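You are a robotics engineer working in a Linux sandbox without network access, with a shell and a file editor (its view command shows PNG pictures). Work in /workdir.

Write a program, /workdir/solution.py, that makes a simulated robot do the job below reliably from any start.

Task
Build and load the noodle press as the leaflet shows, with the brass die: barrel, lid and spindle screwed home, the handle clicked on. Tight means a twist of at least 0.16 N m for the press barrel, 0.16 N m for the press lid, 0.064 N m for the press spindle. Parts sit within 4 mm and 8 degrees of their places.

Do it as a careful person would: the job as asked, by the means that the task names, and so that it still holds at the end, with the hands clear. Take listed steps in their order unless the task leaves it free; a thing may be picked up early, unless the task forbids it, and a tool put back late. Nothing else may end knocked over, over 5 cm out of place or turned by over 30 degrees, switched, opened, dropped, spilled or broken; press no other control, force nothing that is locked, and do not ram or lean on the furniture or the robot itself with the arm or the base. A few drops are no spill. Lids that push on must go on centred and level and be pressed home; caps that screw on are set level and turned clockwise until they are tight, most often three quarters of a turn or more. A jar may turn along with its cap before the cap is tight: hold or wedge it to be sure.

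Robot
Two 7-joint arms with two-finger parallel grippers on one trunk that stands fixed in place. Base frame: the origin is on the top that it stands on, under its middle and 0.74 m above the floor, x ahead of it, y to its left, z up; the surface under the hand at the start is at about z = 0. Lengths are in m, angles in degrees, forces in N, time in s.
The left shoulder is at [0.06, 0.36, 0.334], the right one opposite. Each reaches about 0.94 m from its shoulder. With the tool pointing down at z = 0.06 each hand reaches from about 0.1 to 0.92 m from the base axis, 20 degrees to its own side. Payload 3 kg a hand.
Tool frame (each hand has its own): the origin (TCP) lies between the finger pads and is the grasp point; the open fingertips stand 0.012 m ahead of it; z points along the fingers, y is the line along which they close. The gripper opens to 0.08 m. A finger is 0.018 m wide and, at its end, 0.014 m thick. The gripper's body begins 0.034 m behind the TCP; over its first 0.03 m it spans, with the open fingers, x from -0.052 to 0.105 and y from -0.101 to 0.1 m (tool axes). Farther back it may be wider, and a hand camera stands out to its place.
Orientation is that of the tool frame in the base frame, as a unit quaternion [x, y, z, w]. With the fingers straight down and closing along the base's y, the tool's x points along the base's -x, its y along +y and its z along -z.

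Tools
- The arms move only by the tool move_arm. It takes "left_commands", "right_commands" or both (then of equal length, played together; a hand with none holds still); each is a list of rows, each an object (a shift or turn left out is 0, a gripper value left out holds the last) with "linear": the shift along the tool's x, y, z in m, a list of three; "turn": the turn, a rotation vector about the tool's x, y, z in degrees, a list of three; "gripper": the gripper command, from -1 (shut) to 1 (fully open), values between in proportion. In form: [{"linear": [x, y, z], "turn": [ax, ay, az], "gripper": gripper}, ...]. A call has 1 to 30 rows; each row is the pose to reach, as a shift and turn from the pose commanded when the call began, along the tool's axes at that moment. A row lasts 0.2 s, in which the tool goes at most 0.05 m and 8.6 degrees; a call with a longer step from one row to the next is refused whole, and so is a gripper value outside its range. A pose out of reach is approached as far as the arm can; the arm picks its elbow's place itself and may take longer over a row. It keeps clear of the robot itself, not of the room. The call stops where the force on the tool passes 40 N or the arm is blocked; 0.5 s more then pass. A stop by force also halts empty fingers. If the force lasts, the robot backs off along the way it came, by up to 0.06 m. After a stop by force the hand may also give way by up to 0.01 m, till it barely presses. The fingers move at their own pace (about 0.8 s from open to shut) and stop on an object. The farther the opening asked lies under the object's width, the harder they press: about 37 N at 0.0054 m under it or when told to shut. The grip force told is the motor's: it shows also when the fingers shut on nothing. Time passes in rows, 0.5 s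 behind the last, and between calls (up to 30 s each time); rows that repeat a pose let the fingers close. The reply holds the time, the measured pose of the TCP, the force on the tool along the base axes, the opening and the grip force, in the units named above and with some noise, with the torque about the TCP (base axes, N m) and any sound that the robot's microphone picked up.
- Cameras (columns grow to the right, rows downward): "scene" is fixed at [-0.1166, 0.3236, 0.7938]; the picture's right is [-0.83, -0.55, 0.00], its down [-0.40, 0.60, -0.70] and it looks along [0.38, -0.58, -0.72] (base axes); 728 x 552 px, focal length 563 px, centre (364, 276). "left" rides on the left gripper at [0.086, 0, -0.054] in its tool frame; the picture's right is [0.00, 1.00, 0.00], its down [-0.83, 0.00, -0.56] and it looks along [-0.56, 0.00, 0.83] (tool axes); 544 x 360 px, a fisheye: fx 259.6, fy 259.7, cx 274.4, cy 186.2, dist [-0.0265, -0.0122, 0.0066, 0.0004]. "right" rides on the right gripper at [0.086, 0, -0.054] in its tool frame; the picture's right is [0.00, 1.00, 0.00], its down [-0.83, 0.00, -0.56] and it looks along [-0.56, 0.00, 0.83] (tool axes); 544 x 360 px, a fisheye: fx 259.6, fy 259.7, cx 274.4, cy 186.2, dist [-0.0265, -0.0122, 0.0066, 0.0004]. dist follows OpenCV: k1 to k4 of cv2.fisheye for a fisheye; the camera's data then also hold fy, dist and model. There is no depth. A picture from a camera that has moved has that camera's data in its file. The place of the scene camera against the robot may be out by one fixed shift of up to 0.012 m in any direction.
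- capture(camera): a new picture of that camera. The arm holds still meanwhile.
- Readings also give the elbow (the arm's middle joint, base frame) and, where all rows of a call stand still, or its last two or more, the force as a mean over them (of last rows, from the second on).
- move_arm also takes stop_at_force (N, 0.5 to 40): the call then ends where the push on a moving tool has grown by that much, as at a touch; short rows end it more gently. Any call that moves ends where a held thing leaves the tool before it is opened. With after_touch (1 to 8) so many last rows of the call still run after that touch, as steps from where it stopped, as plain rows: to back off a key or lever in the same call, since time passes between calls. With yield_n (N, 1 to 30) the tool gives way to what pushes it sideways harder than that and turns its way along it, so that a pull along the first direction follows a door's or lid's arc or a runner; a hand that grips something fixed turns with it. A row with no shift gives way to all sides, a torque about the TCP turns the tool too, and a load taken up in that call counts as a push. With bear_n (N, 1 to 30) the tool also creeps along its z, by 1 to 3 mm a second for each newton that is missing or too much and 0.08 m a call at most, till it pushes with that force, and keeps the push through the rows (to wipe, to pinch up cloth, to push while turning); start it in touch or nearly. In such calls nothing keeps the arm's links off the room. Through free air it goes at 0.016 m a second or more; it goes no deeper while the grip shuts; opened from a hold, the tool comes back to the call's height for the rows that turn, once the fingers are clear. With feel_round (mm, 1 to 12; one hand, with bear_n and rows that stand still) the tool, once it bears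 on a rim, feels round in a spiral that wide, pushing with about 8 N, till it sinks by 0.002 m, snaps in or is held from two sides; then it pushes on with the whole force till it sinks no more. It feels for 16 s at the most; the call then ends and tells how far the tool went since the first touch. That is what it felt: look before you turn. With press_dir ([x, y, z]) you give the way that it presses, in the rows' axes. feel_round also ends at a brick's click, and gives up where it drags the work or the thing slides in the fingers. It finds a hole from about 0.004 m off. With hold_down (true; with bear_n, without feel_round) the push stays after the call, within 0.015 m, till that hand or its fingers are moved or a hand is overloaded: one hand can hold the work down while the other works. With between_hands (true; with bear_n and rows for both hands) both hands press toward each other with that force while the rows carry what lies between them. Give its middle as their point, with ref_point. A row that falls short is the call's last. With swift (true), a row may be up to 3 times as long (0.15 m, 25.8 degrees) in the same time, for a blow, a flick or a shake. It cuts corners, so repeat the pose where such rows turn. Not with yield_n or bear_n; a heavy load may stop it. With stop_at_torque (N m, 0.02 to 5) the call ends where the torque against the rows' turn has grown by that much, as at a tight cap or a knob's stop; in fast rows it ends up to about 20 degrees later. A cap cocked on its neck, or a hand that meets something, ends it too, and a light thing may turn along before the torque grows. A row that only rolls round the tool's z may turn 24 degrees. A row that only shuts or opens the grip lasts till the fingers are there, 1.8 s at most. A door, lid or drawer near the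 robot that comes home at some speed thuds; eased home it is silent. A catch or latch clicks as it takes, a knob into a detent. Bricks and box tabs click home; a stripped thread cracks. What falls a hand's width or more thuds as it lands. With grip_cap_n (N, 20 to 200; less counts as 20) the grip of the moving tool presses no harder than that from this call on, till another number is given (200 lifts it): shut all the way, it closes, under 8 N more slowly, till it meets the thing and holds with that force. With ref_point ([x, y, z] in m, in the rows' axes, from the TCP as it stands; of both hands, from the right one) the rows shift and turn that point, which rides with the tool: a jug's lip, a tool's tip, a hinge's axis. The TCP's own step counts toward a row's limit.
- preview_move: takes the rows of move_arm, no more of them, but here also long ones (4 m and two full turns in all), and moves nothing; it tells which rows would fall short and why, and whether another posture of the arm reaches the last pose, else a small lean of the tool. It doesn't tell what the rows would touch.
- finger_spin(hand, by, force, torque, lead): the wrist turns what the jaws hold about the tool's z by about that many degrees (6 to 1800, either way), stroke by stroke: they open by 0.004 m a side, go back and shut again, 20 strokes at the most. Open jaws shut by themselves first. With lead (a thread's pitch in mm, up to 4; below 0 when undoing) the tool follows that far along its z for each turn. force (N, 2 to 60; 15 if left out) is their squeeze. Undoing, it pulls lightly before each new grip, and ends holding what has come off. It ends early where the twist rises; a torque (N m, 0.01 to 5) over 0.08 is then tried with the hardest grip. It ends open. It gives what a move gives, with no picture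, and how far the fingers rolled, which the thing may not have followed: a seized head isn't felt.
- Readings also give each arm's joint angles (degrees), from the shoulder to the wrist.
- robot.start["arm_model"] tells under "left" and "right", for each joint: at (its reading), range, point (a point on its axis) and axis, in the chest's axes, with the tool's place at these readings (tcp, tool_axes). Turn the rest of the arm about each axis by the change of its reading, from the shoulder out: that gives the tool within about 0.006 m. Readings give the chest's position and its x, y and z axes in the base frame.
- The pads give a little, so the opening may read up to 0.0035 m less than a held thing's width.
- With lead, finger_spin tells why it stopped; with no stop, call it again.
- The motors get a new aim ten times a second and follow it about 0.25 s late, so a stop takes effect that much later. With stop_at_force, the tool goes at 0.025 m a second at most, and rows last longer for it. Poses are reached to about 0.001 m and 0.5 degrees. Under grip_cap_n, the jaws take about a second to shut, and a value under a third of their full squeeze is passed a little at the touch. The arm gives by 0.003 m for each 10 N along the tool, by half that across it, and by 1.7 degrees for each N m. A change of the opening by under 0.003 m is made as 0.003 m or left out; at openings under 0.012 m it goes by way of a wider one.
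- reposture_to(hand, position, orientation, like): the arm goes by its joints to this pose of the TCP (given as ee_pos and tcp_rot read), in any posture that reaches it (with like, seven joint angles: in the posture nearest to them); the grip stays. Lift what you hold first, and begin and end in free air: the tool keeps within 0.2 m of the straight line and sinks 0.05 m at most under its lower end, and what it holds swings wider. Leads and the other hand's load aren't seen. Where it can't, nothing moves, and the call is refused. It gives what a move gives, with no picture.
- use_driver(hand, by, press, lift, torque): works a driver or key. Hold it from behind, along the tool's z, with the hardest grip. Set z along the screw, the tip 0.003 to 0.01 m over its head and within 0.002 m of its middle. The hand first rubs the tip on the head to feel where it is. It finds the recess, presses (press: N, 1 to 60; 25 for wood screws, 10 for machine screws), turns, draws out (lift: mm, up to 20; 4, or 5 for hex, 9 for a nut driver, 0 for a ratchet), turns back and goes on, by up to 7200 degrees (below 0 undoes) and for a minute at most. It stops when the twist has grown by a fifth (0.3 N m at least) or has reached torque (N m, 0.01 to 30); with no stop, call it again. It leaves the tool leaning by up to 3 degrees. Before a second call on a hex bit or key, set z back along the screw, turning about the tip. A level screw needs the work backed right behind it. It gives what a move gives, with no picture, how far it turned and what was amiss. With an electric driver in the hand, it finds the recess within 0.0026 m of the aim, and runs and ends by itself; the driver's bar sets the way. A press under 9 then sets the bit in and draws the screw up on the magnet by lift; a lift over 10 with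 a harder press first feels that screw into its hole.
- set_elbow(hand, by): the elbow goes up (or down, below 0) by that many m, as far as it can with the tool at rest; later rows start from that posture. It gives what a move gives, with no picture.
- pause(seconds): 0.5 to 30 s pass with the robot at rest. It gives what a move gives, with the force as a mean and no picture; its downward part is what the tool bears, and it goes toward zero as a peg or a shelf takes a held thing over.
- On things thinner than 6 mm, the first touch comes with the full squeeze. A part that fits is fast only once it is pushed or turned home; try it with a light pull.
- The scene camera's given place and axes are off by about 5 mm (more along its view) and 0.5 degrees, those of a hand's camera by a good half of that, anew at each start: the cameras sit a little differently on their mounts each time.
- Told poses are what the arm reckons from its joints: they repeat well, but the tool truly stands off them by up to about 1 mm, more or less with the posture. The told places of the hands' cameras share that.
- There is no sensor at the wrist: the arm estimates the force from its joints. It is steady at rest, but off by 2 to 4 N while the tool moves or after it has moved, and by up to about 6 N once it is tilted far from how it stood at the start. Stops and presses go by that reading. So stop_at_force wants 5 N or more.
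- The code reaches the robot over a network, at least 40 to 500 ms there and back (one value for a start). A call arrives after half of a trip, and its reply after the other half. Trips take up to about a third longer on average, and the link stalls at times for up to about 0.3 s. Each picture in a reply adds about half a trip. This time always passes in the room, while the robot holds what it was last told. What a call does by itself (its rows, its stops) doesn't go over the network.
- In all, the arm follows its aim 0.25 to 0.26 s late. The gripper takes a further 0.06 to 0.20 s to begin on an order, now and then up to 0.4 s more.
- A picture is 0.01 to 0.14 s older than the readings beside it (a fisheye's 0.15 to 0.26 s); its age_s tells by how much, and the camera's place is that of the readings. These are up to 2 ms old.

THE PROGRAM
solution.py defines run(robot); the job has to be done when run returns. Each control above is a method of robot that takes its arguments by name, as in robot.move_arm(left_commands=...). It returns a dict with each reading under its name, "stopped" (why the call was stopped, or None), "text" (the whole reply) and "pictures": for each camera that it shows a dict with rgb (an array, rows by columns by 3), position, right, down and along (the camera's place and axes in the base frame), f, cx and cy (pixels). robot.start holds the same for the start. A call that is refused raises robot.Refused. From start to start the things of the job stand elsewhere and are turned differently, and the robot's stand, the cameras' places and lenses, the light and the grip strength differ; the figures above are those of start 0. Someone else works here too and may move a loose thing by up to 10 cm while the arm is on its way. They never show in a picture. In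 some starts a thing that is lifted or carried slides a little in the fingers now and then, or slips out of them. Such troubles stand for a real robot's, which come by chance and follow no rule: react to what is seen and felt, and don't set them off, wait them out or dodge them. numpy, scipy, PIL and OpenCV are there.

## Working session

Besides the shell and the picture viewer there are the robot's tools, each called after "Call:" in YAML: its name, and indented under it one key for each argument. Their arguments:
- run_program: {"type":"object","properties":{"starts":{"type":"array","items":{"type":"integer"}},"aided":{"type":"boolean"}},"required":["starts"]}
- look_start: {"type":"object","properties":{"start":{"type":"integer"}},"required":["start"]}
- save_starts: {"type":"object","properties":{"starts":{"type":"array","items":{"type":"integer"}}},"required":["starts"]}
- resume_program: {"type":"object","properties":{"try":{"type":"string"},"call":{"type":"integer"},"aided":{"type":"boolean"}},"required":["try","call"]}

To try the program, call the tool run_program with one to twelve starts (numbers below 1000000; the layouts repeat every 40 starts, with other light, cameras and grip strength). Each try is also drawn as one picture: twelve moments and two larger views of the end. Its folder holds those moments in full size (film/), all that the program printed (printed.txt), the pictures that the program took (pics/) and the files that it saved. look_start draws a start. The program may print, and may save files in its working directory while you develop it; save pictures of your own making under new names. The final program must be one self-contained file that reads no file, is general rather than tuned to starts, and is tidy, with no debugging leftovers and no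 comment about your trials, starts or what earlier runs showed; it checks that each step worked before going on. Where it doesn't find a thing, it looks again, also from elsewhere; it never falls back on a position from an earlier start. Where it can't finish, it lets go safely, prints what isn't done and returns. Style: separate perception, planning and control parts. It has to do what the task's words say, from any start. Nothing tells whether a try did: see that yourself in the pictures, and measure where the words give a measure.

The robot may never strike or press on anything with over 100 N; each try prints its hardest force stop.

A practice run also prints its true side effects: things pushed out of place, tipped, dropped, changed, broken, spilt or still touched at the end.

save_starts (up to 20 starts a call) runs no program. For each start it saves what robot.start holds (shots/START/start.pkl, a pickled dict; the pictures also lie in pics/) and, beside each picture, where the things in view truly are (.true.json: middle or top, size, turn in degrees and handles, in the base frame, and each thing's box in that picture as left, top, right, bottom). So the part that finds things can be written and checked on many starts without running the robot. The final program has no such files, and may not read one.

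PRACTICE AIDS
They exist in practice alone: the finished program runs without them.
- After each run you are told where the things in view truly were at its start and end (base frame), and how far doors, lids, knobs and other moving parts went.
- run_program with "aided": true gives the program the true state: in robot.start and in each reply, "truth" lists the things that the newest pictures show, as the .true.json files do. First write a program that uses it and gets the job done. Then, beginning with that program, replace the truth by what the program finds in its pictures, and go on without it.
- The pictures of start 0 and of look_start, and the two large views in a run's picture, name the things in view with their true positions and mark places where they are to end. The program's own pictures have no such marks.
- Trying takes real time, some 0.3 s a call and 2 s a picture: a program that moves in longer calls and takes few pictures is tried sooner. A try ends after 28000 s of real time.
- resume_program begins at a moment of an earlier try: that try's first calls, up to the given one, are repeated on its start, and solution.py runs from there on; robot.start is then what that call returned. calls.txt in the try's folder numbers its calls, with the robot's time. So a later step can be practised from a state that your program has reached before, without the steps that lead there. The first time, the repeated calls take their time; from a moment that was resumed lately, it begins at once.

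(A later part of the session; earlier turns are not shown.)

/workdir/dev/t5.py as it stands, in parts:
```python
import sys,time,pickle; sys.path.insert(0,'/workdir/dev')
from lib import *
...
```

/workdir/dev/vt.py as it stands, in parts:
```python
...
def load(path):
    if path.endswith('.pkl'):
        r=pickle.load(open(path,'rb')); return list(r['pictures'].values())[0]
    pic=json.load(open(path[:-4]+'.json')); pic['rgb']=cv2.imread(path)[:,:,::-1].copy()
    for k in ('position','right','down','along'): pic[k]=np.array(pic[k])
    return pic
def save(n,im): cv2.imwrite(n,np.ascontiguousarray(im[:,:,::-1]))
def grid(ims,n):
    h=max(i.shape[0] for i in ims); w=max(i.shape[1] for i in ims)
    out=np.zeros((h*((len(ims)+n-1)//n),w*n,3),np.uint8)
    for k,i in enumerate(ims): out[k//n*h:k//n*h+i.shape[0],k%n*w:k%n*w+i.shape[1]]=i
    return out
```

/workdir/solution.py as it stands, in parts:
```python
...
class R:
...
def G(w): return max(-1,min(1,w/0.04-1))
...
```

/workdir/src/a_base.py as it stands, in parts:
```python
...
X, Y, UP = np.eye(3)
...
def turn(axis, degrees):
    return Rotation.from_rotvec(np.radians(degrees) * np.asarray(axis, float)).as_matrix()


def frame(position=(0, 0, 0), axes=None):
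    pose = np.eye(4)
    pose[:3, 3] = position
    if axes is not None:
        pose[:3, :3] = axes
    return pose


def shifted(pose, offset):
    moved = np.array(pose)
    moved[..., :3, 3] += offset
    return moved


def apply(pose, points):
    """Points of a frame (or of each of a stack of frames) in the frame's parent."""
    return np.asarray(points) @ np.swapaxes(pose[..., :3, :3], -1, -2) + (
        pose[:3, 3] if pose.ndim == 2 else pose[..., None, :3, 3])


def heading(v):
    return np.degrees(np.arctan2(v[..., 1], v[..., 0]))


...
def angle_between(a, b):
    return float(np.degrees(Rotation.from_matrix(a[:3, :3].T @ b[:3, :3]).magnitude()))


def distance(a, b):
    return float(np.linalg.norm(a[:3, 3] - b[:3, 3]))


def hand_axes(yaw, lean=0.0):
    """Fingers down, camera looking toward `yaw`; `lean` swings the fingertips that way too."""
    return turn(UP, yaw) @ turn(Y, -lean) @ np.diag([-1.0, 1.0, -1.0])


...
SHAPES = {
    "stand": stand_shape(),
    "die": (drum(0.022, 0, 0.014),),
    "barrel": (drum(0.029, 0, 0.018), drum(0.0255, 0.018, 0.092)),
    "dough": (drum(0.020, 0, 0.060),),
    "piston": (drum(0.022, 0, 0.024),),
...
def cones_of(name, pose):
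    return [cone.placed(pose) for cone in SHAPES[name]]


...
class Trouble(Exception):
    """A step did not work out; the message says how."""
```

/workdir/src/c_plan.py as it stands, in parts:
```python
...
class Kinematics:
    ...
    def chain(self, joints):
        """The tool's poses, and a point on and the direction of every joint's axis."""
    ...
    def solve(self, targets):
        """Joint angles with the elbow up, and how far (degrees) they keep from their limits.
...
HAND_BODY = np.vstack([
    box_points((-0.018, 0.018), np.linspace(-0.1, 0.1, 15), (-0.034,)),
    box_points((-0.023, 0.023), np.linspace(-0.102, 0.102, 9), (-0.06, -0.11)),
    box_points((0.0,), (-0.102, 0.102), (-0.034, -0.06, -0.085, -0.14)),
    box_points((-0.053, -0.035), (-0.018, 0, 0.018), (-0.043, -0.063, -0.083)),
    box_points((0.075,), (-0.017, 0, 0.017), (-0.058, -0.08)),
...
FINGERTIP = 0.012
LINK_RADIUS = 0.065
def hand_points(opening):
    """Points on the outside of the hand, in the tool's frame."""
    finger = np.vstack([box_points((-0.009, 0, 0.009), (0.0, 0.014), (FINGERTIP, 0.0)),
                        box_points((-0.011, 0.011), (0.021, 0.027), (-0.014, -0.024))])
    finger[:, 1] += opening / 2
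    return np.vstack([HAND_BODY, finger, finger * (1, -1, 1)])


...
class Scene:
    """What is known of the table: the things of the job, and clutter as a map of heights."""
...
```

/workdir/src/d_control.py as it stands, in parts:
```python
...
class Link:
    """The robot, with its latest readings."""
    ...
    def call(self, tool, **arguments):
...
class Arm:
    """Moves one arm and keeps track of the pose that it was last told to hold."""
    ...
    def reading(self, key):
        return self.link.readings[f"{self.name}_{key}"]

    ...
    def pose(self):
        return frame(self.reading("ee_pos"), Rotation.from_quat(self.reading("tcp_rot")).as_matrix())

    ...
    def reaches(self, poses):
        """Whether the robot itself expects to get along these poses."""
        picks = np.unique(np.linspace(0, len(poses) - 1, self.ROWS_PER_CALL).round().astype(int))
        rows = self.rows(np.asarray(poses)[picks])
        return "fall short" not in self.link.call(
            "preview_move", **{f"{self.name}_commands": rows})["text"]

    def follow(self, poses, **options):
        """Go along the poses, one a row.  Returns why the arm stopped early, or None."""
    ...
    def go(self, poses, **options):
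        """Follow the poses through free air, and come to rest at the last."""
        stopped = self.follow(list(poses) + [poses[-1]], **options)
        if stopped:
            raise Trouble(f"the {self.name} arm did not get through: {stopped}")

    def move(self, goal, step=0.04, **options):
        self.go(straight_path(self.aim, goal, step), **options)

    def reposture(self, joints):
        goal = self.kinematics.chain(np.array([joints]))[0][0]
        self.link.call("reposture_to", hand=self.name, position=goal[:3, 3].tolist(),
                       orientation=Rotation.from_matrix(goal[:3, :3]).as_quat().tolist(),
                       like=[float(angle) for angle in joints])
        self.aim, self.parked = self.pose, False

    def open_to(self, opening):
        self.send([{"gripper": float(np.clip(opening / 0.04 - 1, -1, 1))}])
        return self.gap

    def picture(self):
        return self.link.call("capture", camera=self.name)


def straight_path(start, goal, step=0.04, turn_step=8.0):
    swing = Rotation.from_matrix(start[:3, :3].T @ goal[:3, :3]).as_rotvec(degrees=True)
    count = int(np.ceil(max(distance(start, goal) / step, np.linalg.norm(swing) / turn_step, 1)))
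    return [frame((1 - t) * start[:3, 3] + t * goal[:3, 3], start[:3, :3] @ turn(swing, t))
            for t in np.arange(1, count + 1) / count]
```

```bash
cd /workdir; cat >> src/c_plan.py <<'EOF'

@dataclass(frozen=True)
class Grip:
    """Where the fingers take a part: heights along its axis, and its width there."""
    height: float
    width: float
    lying_heights: tuple


GRIPS = {
    "die": Grip(0.018, 0.044, (0.007,)),
    "barrel": Grip(0.075, 0.051, (0.074, 0.042)),
    "dough": Grip(0.058, 0.040, (0.042, 0.030)),
    "piston": Grip(0.027, 0.044, (0.013,)),
    "lid": Grip(0.020, 0.058, (0.015,)),
    "spindle": Grip(0.080, 0.020, (0.078,)),
    "handle": Grip(0.016, 0.026, ()),
}


@dataclass
class Grasp:
    arm: object
    tool: np.ndarray
    opening: float
    lean: float
    cost: float


class Planner:
    """Chooses arms, grasps, viewpoints and routes that keep clear of everything in the scene."""

    LEAST_ROOM = 0.003
    APPROACH = 0.05

    def __init__(self, scene, arms):
        self.scene, self.arms = scene, arms

    def other(self, arm):
        return next(each for each in self.arms if each is not arm)

    def room(self, arm, tools, joints, opening, load=None, without=()):
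        """The least clearance of hand, load and arm at each of these poses."""
        points = hand_points(opening)
        points = apply(tools, points if load is None else np.vstack([points, load]))
        links = arm.kinematics.links(joints)
        room = np.minimum(self.scene.clearance(points, without),
                          self.scene.clearance(links[:, 5:], without) - LINK_RADIUS + 0.02)
        return np.where(points[:, :len(hand_points(0)), 2].min(axis=1) < 0.0015, -1.0, room)

    def rate(self, arm, tools, opening, without=(), retreat=None):
        """The cost of working at each pose and of getting away from it; infinite where unfit."""
        tools = np.asarray(tools)
        back = -tools[:, :3, 2] if retreat is None else retreat
        stages = [tools, shifted(tools, 0.025 * back), shifted(tools, self.APPROACH * back),
                  shifted(tools, self.APPROACH * back + 0.06 * UP)]
        room, margin = np.full(len(tools), 0.03), np.full(len(tools), 30.0)
        wrist = None
        for stage in stages:
            fit = np.flatnonzero((room > self.LEAST_ROOM) & (margin > 4))
            if len(fit):
                joints, reach = arm.kinematics.solve(stage[fit])
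                margin[fit] = np.minimum(margin[fit], reach)
                room[fit] = np.minimum(room[fit], self.room(arm, stage[fit], joints, opening,
                                                            without=without))
                if wrist is None:
                    wrist = np.abs(joints[:, 6] + 30) / 180
        cost = 0.012 / np.maximum(room, 1e-4) + 12 / np.maximum(margin, 1e-2) + 0.3 * wrist
        return np.where((room > self.LEAST_ROOM) & (margin > 4), cost, np.inf)

    def grasp_poses(self, name, pose):
        """Candidate tool poses on a part, each with its lean."""
        grip, axis = GRIPS[name], pose[:3, 2]
        leans = (0, -15, 15, -30, 30, -45, 45, -52, 36)
        if abs(axis[2]) > 0.7:
            yaws = {"handle": np.array([0, 180]), "spindle": np.arange(90, 450, 60)}.get(
                name, np.arange(0, 360, 15)) + heading(pose[:3, 0])
            heights = (grip.height if axis[2] > 0 else SHAPES[name][0].end[2] - grip.height,)
        else:
            yaws, heights = heading(axis) + np.array([0, 180]), grip.lying_heights
        for height in heights:
            for lean in leans:
                point = apply(pose, height * UP)
                lowest = 0.003 + FINGERTIP * np.cos(np.radians(lean)) + 0.009 * abs(
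                    np.sin(np.radians(lean)))
                point[2] = max(point[2], lowest)
                for yaw in yaws:
                    yield frame(point, hand_axes(yaw, lean)), lean

    def grasps(self, name, pose, arms=None, upright_hand=False):
        """The fit grasps on a part that lies at `pose`, the best first."""
        candidates = [(tool, lean) for tool, lean in self.grasp_poses(name, pose)
                      if lean == 0 or not upright_hand]
        tools = np.array([tool for tool, _ in candidates])
        body = apply(tools, HAND_BODY)
        clear = np.min([cone.clearance(body).min(axis=1) for cone in cones_of(name, pose)], axis=0)
        found = []
        for spare in (0.018, 0.010):
            opening = min(GRIPS[name].width + spare, 0.08)
            for arm in arms or self.arms:
                costs = self.rate(arm, tools, opening, without=(name,))
                found += [Grasp(arm, tool, opening, lean, cost + abs(lean) / 60 + 0.012 / spare)
                          for (tool, lean), cost, room in zip(candidates, costs, clear)
                          if np.isfinite(cost) and room > 0.001]
        return sorted(found, key=lambda grasp: grasp.cost)

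    def route(self, arm, goal, load=None, without=()):
        """Up, across and down to `goal`, as low as is safe: three paths and the joints across."""
        start, opening = arm.aim, max(arm.gap, 0.02)
        best = None
        for height in (0.0, 0.12, 0.16, 0.20, 0.25, 0.30, 0.35, 0.42):
            above = [shifted(pose, max(height - pose[2, 3], 0) * UP) for pose in (start, goal)]
            (first, last), margin = arm.kinematics.solve(np.array(above))
            if margin[1] < 0:
                continue
            if margin[0] < 0 or np.abs(first - arm.joints)[[4, 6]].max() > 150:
                first = arm.joints
            joints = first + np.linspace(0, 1, 24)[:, None] * (last - first)
            tools = arm.kinematics.chain(joints)[0]
            room = self.room(arm, tools, joints, opening, load, without)
            room = np.minimum(room, tools[:, 2, 3] - 0.05)
            wanted = min(0.025, room[0] - 0.002, room[-1] - 0.002)
            score = min(room.min() - wanted, 0) + min(room.min() - 0.02, 0)
            if best is None or score > best[0] + 1e-4:
                best = (score, room.min(), above[0], first, last)
            if score == 0:
                break
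        if best is None or best[1] < self.LEAST_ROOM:
            raise Trouble(f"there is no free way for the {arm.name} arm")
        return best[2:]

EOF
python3 - <<'EOF'
import re
p='/workdir/src/d_control.py'; s=open(p).read()
s=s.replace('''    def open_to(self''','''    def cross(self, first, last, step):
        """Swing from one posture to another, gently at both ends."""
        tools = self.kinematics.chain(first + np.linspace(0, 1, 12)[:, None] * (last - first))[0]
        effort = max(max(distance(a, b) / step, angle_between(a, b) / 7.5)
                     for a, b in zip(tools, tools[1:])) * 11
        poses = self.kinematics.chain(first + eased(effort)[:, None] * (last - first))[0]
        if not self.parked and distance(poses[0], self.aim) < 0.045 and angle_between(
                poses[0], self.aim) < 8.5 and self.reaches(poses):
            self.follow(poses)
        if np.abs(self.joints - last).max() > 14 or distance(self.pose, poses[-1]) > 0.01:
            self.reposture(last)

    def park(self):
        if not self.parked:
            self.reposture(self.PARKED)
            self.parked = True

    def open_to(self''')
s=s.replace('''def straight_path''','''def eased(steps):
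    """Fractions of a way that takes `steps` full steps, with shorter ones at both ends."""
    count = int(np.ceil(steps)) + 2
    speeds = np.minimum(1.0, (np.minimum(np.arange(count), np.arange(count)[::-1]) + 1) / 3)
    return np.cumsum(speeds) / speeds.sum()


def straight_path''')
s=s.replace('''    count = int(np.ceil(max(distance(start, goal) / step, np.linalg.norm(swing) / turn_step, 1)))
''','''    steps = max(distance(start, goal) / step, np.linalg.norm(swing) / turn_step)
''').replace("for t in np.arange(1, count + 1) / count]","for t in eased(steps)]")
open(p,'w').write(s)
EOF
cat > dev/collect1.py <<'EOF'

import pickle, time
NAMES={'brass vermicelli die':'die','rice dough roll':'dough','press piston':'piston','press barrel':'barrel','press lid':'lid','press spindle':'spindle','press handle':'handle','dough saucer':'saucer','spindle block':'block'}
class Leaf:
    def __init__(s,t): s.T=np.linalg.inv(frame((*t['centre'][:2],0),turn(UP,t['yaw']+90)))
    def clearance(s,P):
        q=P@s.T[:3,:3].T+s.T[:3,3]; u=q[...,0]+0.097
        return np.maximum.reduce([-u*0.866+q[...,2]*0.5,np.abs(q[...,1])-0.21,q[...,2]-0.265])
def true_pose(n,t):
    H=SHAPES[n][-1].end[2] if n!='handle' else 0.023
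    if t['tilt']>45: R=turn(UP,t['yaw'])@turn(Y,t['tilt'])
    else: R=turn(UP,t['yaw'])
    return frame(np.array(t['centre'])-R[:,2]*H/2,R)
class Rig:
    def __init__(s,robot):
        s.link=Link(robot); s.arms=[Arm(s.link,n) for n in ('left','right')]
        s.scene=Scene([a.kinematics.shoulder for a in s.arms]); s.plan=Planner(s.scene,s.arms); s.log=[]; s.truth={}
    def snap(s,arm,tag):
        r=arm.picture(); p=dict(r['pictures'][arm.name]); rgb=p.pop('rgb')
        s.log.append(dict(tag=tag,arm=arm.name,pic=p,png=cv2.imencode('.png',rgb)[1],truth=r['truth'],tool=arm.pose,gap=arm.gap,joints=arm.joints))
        for t in r['truth']:
            s.truth[t['name']]=t
            if t['name'] in NAMES: s.scene.things[NAMES[t['name']]]=true_pose(NAMES[t['name']],t)
            if t['name']=='leaflet': s.scene.clutter=Leaf(t)
            if t['name']=='steel ribbon die' and 'stand' not in s.scene.things: s.scene.things['stand']=frame((t['centre'][0]+0.05,t['centre'][1]-0.24,0))
    def travel(s,arm,goal,load=None,without=()):
        s.plan.other(arm).park()
        above,first,last=s.plan.route(arm,goal,load,without)
        if not arm.parked and distance(above,arm.aim)>0.005: arm.follow(straight_path(arm.aim,above))
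        arm.cross(first,last,0.045); arm.move(goal)
def run(robot):
    g=Rig(robot)
    try:
        for a in g.arms:
            if a.aim[2,3]<0.36: a.move(shifted(a.aim,(0.36-a.aim[2,3])*UP))
        for a in g.arms[::-1]:
            for y in (0.5,0.32,0.14,-0.04)[::a.side]:
                g.travel(a,frame((0.35,a.side*y,0.36),hand_axes(-90*a.side,-21))); a.go([a.aim]); g.snap(a,'survey')
        S=g.scene.things['stand']; print('stand',S[:3,3],'t',g.link.readings['time_s'])
        for a in g.arms:
            P=[frame(S[:3,3]+UP*z,hand_axes(-90*a.side+dy))@frame((-dx,0,0)) for dy,z,dx in ((-90,0.13,0),(0,0.13,0),(0,0.2,-0.03),(90,0.13,0),(0,0.28,-0.02))]
            ok=a.kinematics.solve(np.array(P))[1]>4
            for p,o in zip(P,ok):
                if o:
                    try: g.travel(a,p); a.go([a.aim]); g.snap(a,'stand')
                    except Trouble as e: print('stand view',a.name,e)
        print('t',g.link.readings['time_s'])
        for n in GRIPS:
            t0=time.time(); G=g.plan.grasps(n,g.scene.things[n]); dt=time.time()-t0
            print(n,len(G),'plan %.1fs'%dt,[(x.arm.name,x.lean,round(x.cost,1)) for x in G[:2]])
            if n=='barrel': G=[x for x in G if np.linalg.norm(x.tool[:3,3]-apply(g.scene.things[n],0.042*UP))<0.01]
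            for x in G[:3]:
                a=x.arm
                try:
                    a.open_to(x.opening)
                    g.travel(a,shifted(x.tool,-0.06*x.tool[:3,2])); a.go([a.aim])
                    old=g.scene.things[n]; g.snap(a,'hover '+n); d=g.scene.things[n][:3,3]-old[:3,3]
                    if np.linalg.norm(d)>0.003: print('   MOVED',n,d.round(3)); break
                    if not a.reaches([x.tool]): print('   no reach'); continue
                    a.move(x.tool,0.012); g.snap(a,'at '+n)
                    if n=='dough': a.open_to(0.046); a.open_to(0.040); a.open_to(0.0365); a.go([a.aim])
                    else: a.open_to(0)
                    g.snap(a,'grip '+n); gap=a.gap; f=a.reading('finger_force')
                    try:
                        a.move(shifted(x.tool,0.1*UP),0.03); g.snap(a,'held '+n)
                        print('   gap',gap,f,a.gap,'in hand',((g.scene.things[n][:3,3]-old[:3,3]-0.1*UP)*1000).round(0))
                        a.move(shifted(x.tool,0.035*UP)); a.move(x.tool,0.005,stop_at_force=8)
                    except Slipped:
                        g.snap(a,'slip '+n); print('   SLIP at',a.pose[:3,3]-x.tool[:3,3],[t for t in g.log[-1]['truth'] if NAMES.get(t['name'])==n])
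                    a.open_to(x.opening); a.move(shifted(a.aim,-0.06*x.tool[:3,2])); g.snap(a,'after '+n)
                    break
                except Trouble as e:
                    print('   trouble',e)
                    if a.gap<x.opening-0.003: a.open_to(x.opening); a.move(shifted(a.aim,-0.06*x.tool[:3,2])); break
    finally:
        pickle.dump(g.log,open('log.pkl','wb'))
EOF
cat src/a_base.py src/c_plan.py src/d_control.py dev/collect1.py > solution.py
```

```text
(no output)
```

Call:
run_program:
  starts: [1,2]
  aided: true

```text
start 1: the program ran to its end; ended at 271 s after 200 calls; force stops 1, the hardest at 47 N; side effects: np block tipped; picture: runs/026_start1/film.png
truly, at the start (base frame, m): brass vermicelli die middle [0.235, -0.04, 0.007], turned 38.0 degrees; rice dough roll middle [0.373, 0.428, 0.034], turned 103.0 degrees; press piston middle [0.448, -0.112, 0.012], turned -172.0 degrees; press barrel middle [0.345, 0.285, 0.027], turned -50.0 degrees; press lid middle [0.471, 0.045, 0.019], turned 99.0 degrees; press spindle middle [0.347, 0.014, 0.056], turned -95.0 degrees; press handle middle [0.265, -0.148, 0.012], turned 149.0 degrees; leaflet middle [0.641, 0.077, 0.133], turned -92.0 degrees; dough saucer middle [0.373, 0.428, 0.007], turned 103.0 degrees; spindle block middle [0.347, 0.014, 0.015], turned 85.0 degrees
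truly, at the end (base frame, m): brass vermicelli die middle [0.235, -0.04, 0.007], turned 38.0 degrees; rice dough roll middle [0.373, 0.428, 0.034], turned 103.0 degrees; press piston middle [0.448, -0.112, 0.012], turned -172.0 degrees; press barrel middle [0.346, 0.285, 0.027], turned -50.0 degrees; press lid middle [0.473, -0.009, 0.019], turned 96.0 degrees; press spindle middle [0.374, -0.102, 0.009], turned -154.0 degrees; press handle middle [0.265, -0.148, 0.012], turned 149.0 degrees; spindle block middle [0.318, -0.045, 0.035], turned -163.0 degrees; leaflet middle [0.641, 0.077, 0.133], turned -92.0 degrees; steel ribbon die middle [0.26, 0.38, 0.007], turned -90.0 degrees
stand [0.31 0.14 0.  ] t 62.5
t 139.7
die 352 plan 0.5s [('left', 0, np.float64(1.5)), ('right', 0, np.float64(1.5))]
   gap 0.0429 36.0 0.0429 in hand [ 0.  0. -0.]
barrel 2 plan 0.2s [('right', 0, np.float64(2.4)), ('right', 0, np.float64(3.0))]
   gap 0.0498 35.9 0.0498 in hand [ 0. -3. -0.]
dough 316 plan 0.4s [('left', -15, np.float64(1.7)), ('left', -15, np.float64(1.7))]
   gap 0.0365 1.0 0.0365 in hand [ 0.  0. -1.]
piston 238 plan 0.4s [('right', 0, np.float64(1.6)), ('right', 0, np.float64(1.7))]
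   gap 0.0426 35.7 0.0426 in hand [0. 0. 0.]
lid 256 plan 0.5s [('right', 0, np.float64(1.5)), ('left', 0, np.float64(1.6))]
   gap 0.0585 36.4 0.0585 in hand [-1. -1. -1.]
spindle 0 plan 0.0s []
handle 0 plan 0.0s []

start 2: the program ran to its end; ended at 258 s after 203 calls; force stops 1, the hardest at 40 N; side effects: none; picture: runs/026_start2/film.png
truly, at the start (base frame, m): brass vermicelli die middle [0.143, 0.004, 0.007], turned 14.0 degrees; rice dough roll middle [0.385, 0.087, 0.034], turned 114.0 degrees; press piston middle [0.414, -0.145, 0.012], turned 98.0 degrees; press barrel middle [0.406, -0.041, 0.027], turned -6.0 degrees; press lid middle [0.229, -0.487, 0.019], turned -57.0 degrees; press spindle middle [0.273, -0.292, 0.056], turned -99.0 degrees; press handle middle [0.43, -0.586, 0.012], turned 145.0 degrees; leaflet middle [0.593, -0.138, 0.133], turned -96.0 degrees; dough saucer middle [0.385, 0.087, 0.007], turned 114.0 degrees; spindle block middle [0.273, -0.292, 0.015], turned 81.0 degrees
truly, at the end (base frame, m): brass vermicelli die middle [0.143, 0.004, 0.007], turned 14.0 degrees; rice dough roll middle [0.385, 0.087, 0.034], turned 114.0 degrees; press piston middle [0.39, -0.131, 0.012], turned 100.0 degrees; press barrel middle [0.441, -0.001, 0.028], turned 83.0 degrees; press lid middle [0.229, -0.487, 0.019], turned -57.0 degrees; press spindle middle [0.273, -0.292, 0.056], turned -99.0 degrees; press handle middle [0.43, -0.587, 0.012], turned 145.0 degrees; spindle block middle [0.273, -0.292, 0.015], turned 81.0 degrees
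stand [ 0.26 -0.16  0.  ] t 57.9
t 99.4
die 196 plan 0.4s [('right', 0, np.float64(1.9)), ('left', 0, np.float64(1.9))]
   gap 0.0433 38.7 0.0433 in hand [ 0. -1.  0.]
barrel 36 plan 0.2s [('left', 0, np.float64(1.7)), ('right', 0, np.float64(1.7))]
   trouble reposture_to was refused: it found no way there; nothing moved
   SLIP at [-0.00022736  0.00038246  0.10009066] [{'name': 'press barrel', 'centre': [0.438, -0.017, 0.029], 'size': [0.058, 0.058, 0.092], 'yaw': 83.0, 'tilt': 92, 'foot_top_z': [-0.014, 0.071]}]
dough 578 plan 0.5s [('left', 0, np.float64(1.5)), ('left', 0, np.float64(1.5))]
   trouble the part slipped out of the fingers
piston 198 plan 0.4s [('right', 0, np.float64(1.5)), ('left', 0, np.float64(1.6))]
   SLIP at [-0.0006 -0.0006  0.0857] [{'name': 'press piston', 'centre': [0.39, -0.131, 0.012], 'size': [0.044, 0.044, 0.024], 'yaw': 100.0, 'tilt': 0, 'foot_top_z': [0.0, 0.024]}]
lid 96 plan 0.3s [('right', -30, np.float64(2.2)), ('right', -30, np.float64(2.2))]
   gap 0.0585 38.4 0.0585 in hand [ 0.  0. -0.]
spindle 92 plan 0.2s [('left', 0, np.float64(1.5)), ('left', 0, np.float64(1.6))]
   gap 0.0195 39.0 0.0195 in hand [0. 0. 0.]
handle 16 plan 0.1s [('right', 0, np.float64(1.5)), ('right', 0, np.float64(1.7))]
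   gap 0.025 38.8 0.025 in hand [ 0.  0. -1.]
```

```bash
cd /workdir; cat > dev/logs.py <<'EOF'
import pickle,cv2,numpy as np,sys
sys.path.insert(0,'/workdir/dev')
from vt import *
def readlog(path):
    L=pickle.load(open(path+'/log.pkl','rb'))
    for e in L:
        if 'png' in e: e['pic']['rgb']=cv2.imdecode(e.pop('png'),1)
    return L
def sheet(L,n=4,f=1.0,name='v/a.png'):
    ims=[]
    for e in L:
        im=e['pic']['rgb'].copy(); cv2.putText(im,e['tag'],(4,14),0,0.5,(0,255,0)); ims.append(cv2.resize(im,None,fx=f,fy=f,interpolation=cv2.INTER_AREA if f<1 else cv2.INTER_CUBIC))
    save(name,grid(ims,n))
if __name__=='__main__':
    L=readlog(sys.argv[1]); sheet([e for e in L if any(k in e['tag'] for k in sys.argv[2].split(','))],int(sys.argv[3]),float(sys.argv[4]))
EOF
python3 dev/logs.py runs/026_start1 survey 3 1.0; ls runs/026_start1; du -sh runs/026_start1; df -h /workdir | tail -1
```

```text
calls.txt
film
film.png
log.pkl
pics
printed.txt
solution.py
29M	runs/026_start1
/dev/vda        252G  1.8G   80G   3% /
```

View /workdir/v/a.png

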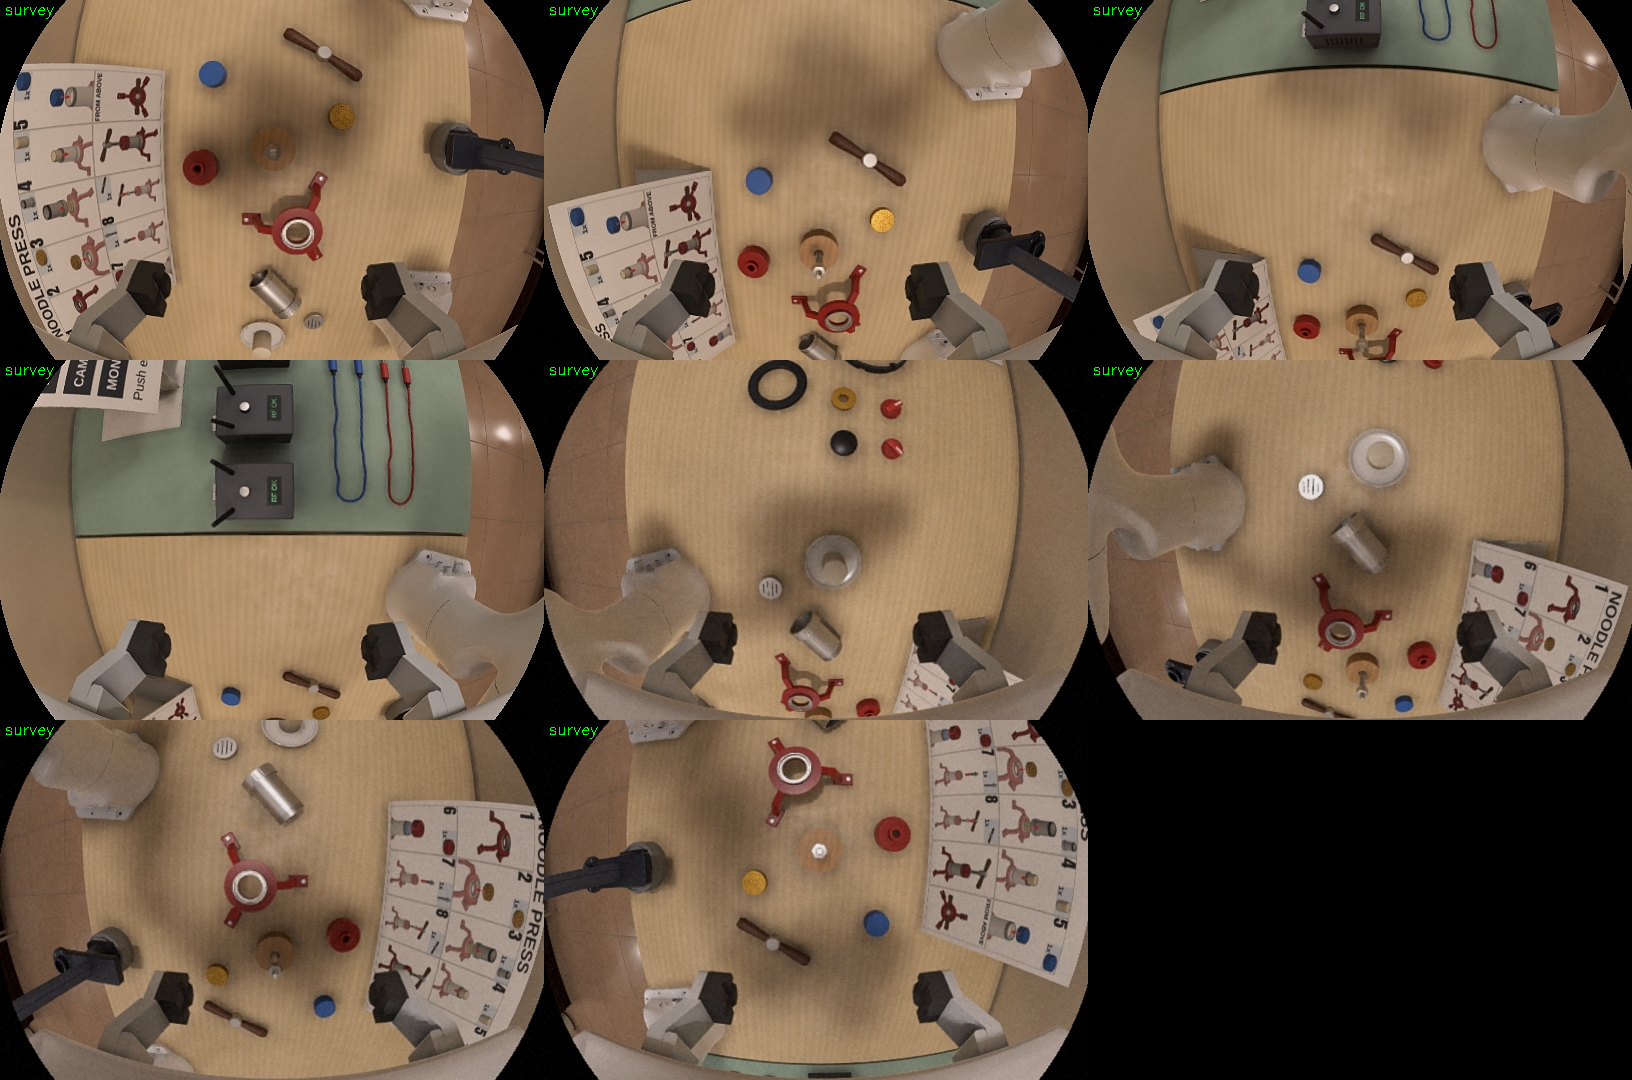

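View /workdir/runs/026_start1/film.png

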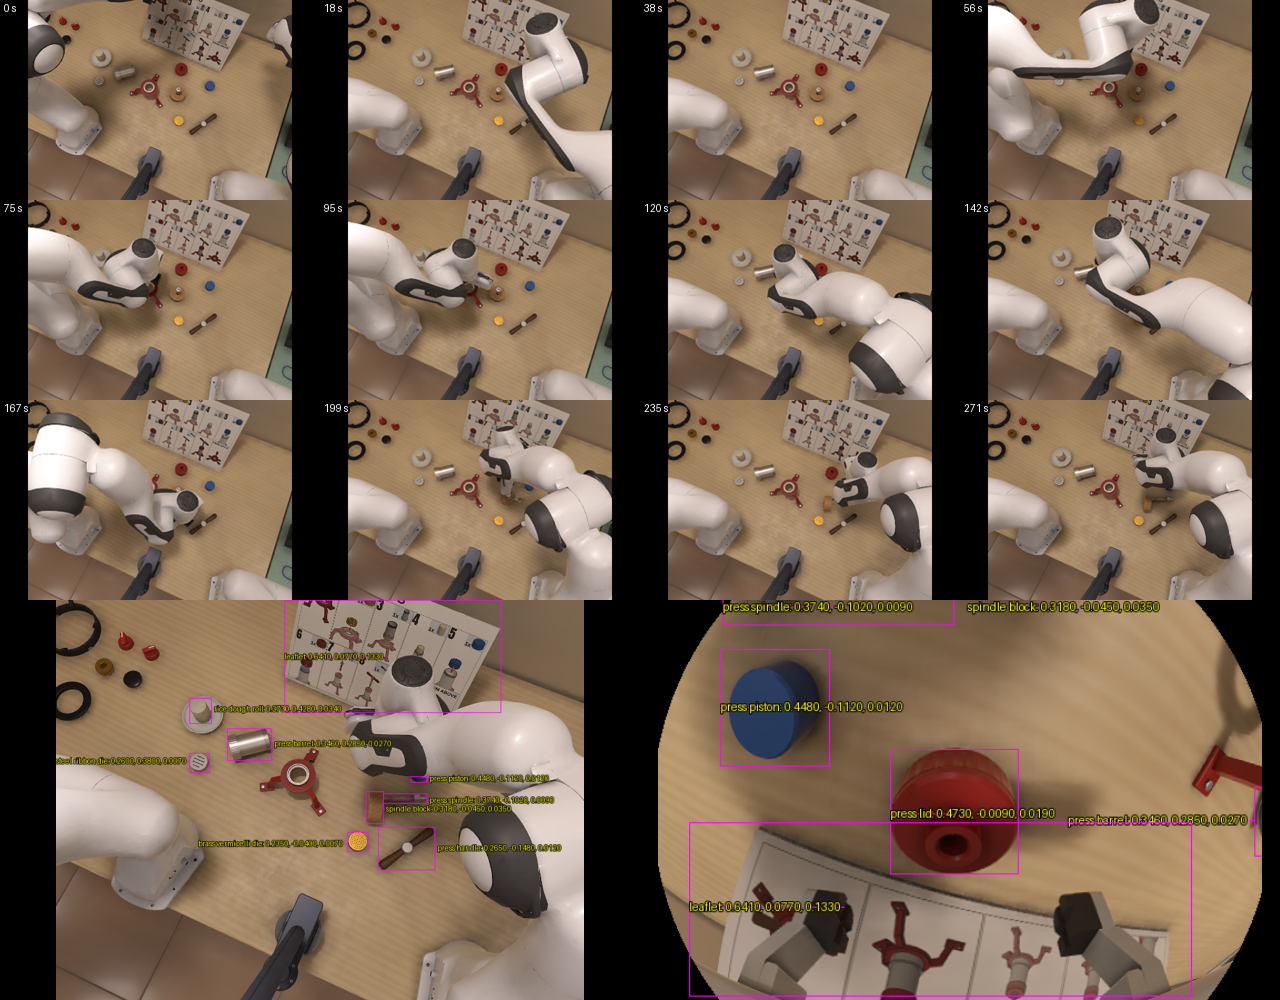

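```bash
cd /workdir; python3 dev/logs.py runs/026_start2 barrel,dough,piston 4 0.75; python3 - <<'EOF'
import sys; sys.path.insert(0,'dev')
from logs import *
for e in readlog('runs/026_start2'):
    if any(k in e['tag'] for k in ('barrel','dough','piston')):
        k={'barrel':'barrel','dough':'roll','piston':'piston'}[e['tag'].split()[1]]
        print(e['tag'],e['arm'],e['tool'][:3,3].round(3),e['gap'],[(t['centre'],t['yaw'],t['tilt']) for t in e['truth'] if k in t['name']])
EOF
```

```text
hover barrel right [ 0.417 -0.042  0.086] 0.069 [([0.406, -0.041, 0.027], -6.0, 93)]
at barrel right [ 0.402 -0.04   0.027] 0.069 [([0.406, -0.041, 0.027], -6.0, 93)]
grip barrel right [ 0.402 -0.04   0.027] 0.0499 [([0.406, -0.041, 0.027], -7.0, 93)]
slip barrel right [ 0.402 -0.04   0.127] 0.0156 [([0.438, -0.017, 0.029], 83.0, 92)]
after barrel right [ 0.417 -0.042  0.185] 0.069 [([0.441, -0.001, 0.028], 83.0, 93)]
hover dough left [0.385 0.087 0.122] 0.0581 [([0.385, 0.087, 0.034], 114.0, 0)]
at dough left [0.385 0.087 0.062] 0.0581 [([0.385, 0.087, 0.034], 114.0, 0)]
hover piston right [ 0.414 -0.145  0.087] 0.062 [([0.414, -0.145, 0.012], 98.0, 0)]
at piston right [ 0.414 -0.145  0.028] 0.062 [([0.414, -0.145, 0.012], 98.0, 0)]
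grip piston right [ 0.414 -0.145  0.028] 0.0425 [([0.414, -0.145, 0.012], 98.0, 0)]
slip piston right [ 0.413 -0.146  0.113] 0.007 [([0.39, -0.131, 0.012], 100.0, 0)]
after piston right [ 0.413 -0.146  0.173] 0.0624 [([0.39, -0.131, 0.012], 100.0, 0)]
```

View /workdir/v/a.png

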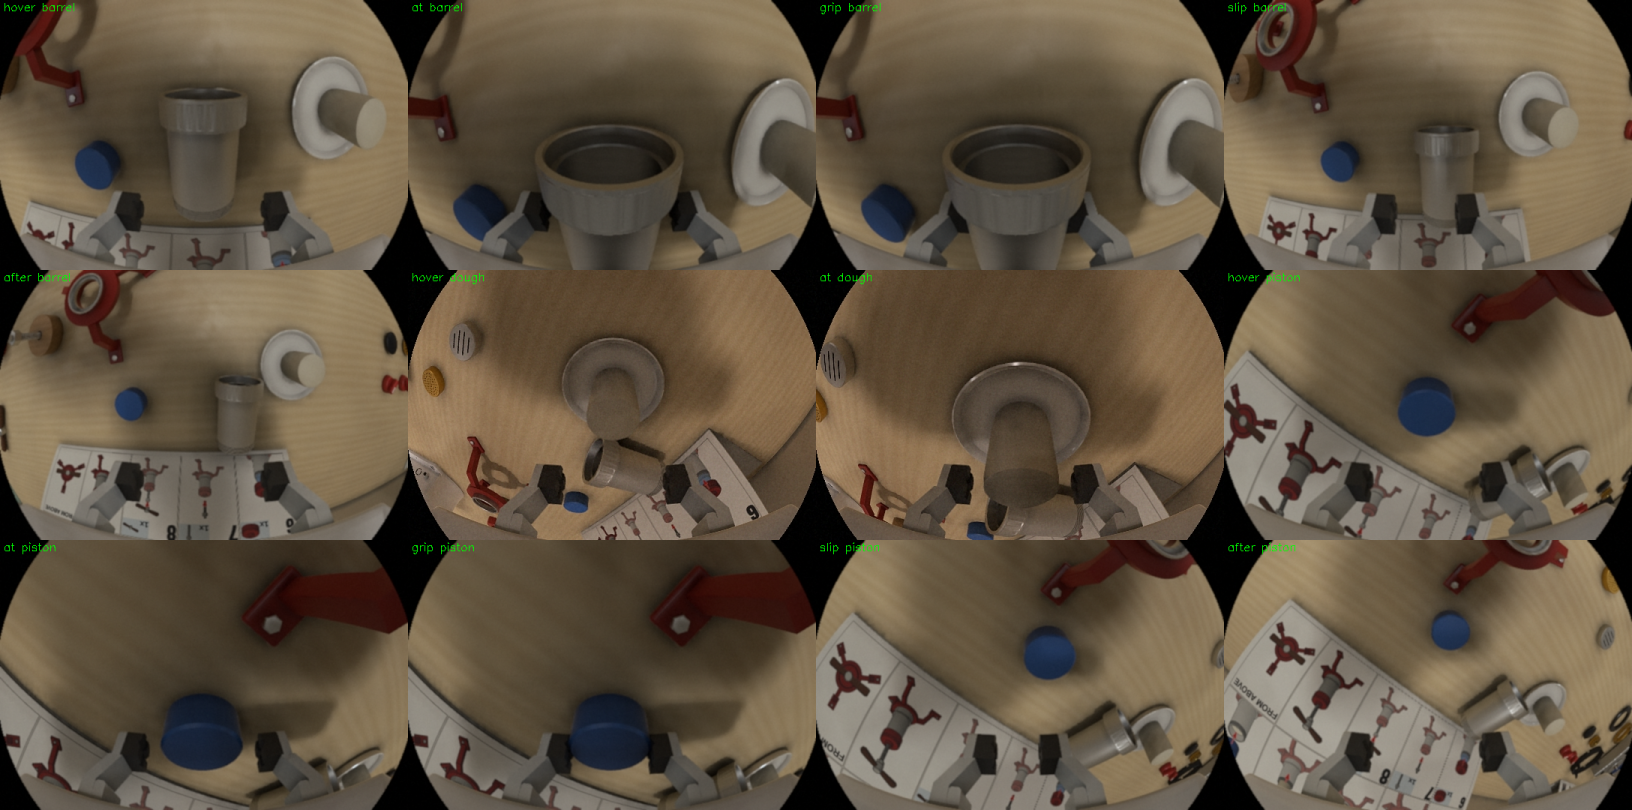

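```bash
cd /workdir; python3 - <<'EOF'
p='dev/collect1.py'; s=open(p).read()
s=s.replace("""        s.plan.other(arm).park()
""","""        o=s.plan.other(arm)
        if not o.parked:
            if o.aim[2,3]<0.33: o.follow(straight_path(o.aim,shifted(o.aim,(0.34-o.aim[2,3])*UP)))
            if o.pose[2,3]<0.25: print('   low park',o.pose[:3,3])
            o.park()
""")
s=s.replace("a.open_to(0.0365); a.go([a.aim])","a.open_to(0.0365); g.link.call('pause',seconds=0.5)")
s=s.replace("            if a.aim[2,3]<0.36: a.move","            a.open_to(0.08)\n            if a.aim[2,3]<0.36: a.move")
s=s.replace("print(n,len(G),'plan %.1fs'%dt,[(x.arm.name,x.lean,round(x.cost,1)) for x in G[:2]])","print(n,len(G),[(x.arm.name[0],x.lean,float(round(x.cost,1))) for x in G[:1]],end=' ')")
s=s.replace("print('   gap',gap,f,a.gap,'in hand',((g.scene.things[n][:3,3]-old[:3,3]-0.1*UP)*1000).round(0))","print('gap',gap,f,a.gap,((g.scene.things[n][:3,3]-old[:3,3]-0.1*UP)*1000).round(0),g.truth[[k for k in NAMES if NAMES[k]==n][0]]['tilt'])")
s=s.replace("print('   SLIP at',a.pose[:3,3]-x.tool[:3,3],[t for t in g.log[-1]['truth'] if NAMES.get(t['name'])==n])","print('SLIP at',(a.pose[:3,3]-x.tool[:3,3]).round(3),[(np.subtract(t['centre'],old[:3,3]).round(3),t['tilt']) for t in g.log[-1]['truth'] if NAMES.get(t['name'])==n])")
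s=s.replace("        print('t',g.link.readings['time_s'])\n","")
open(p,'w').write(s)
EOF
cat src/a_base.py src/c_plan.py src/d_control.py dev/collect1.py > solution.py
```

```text
(no output)
```

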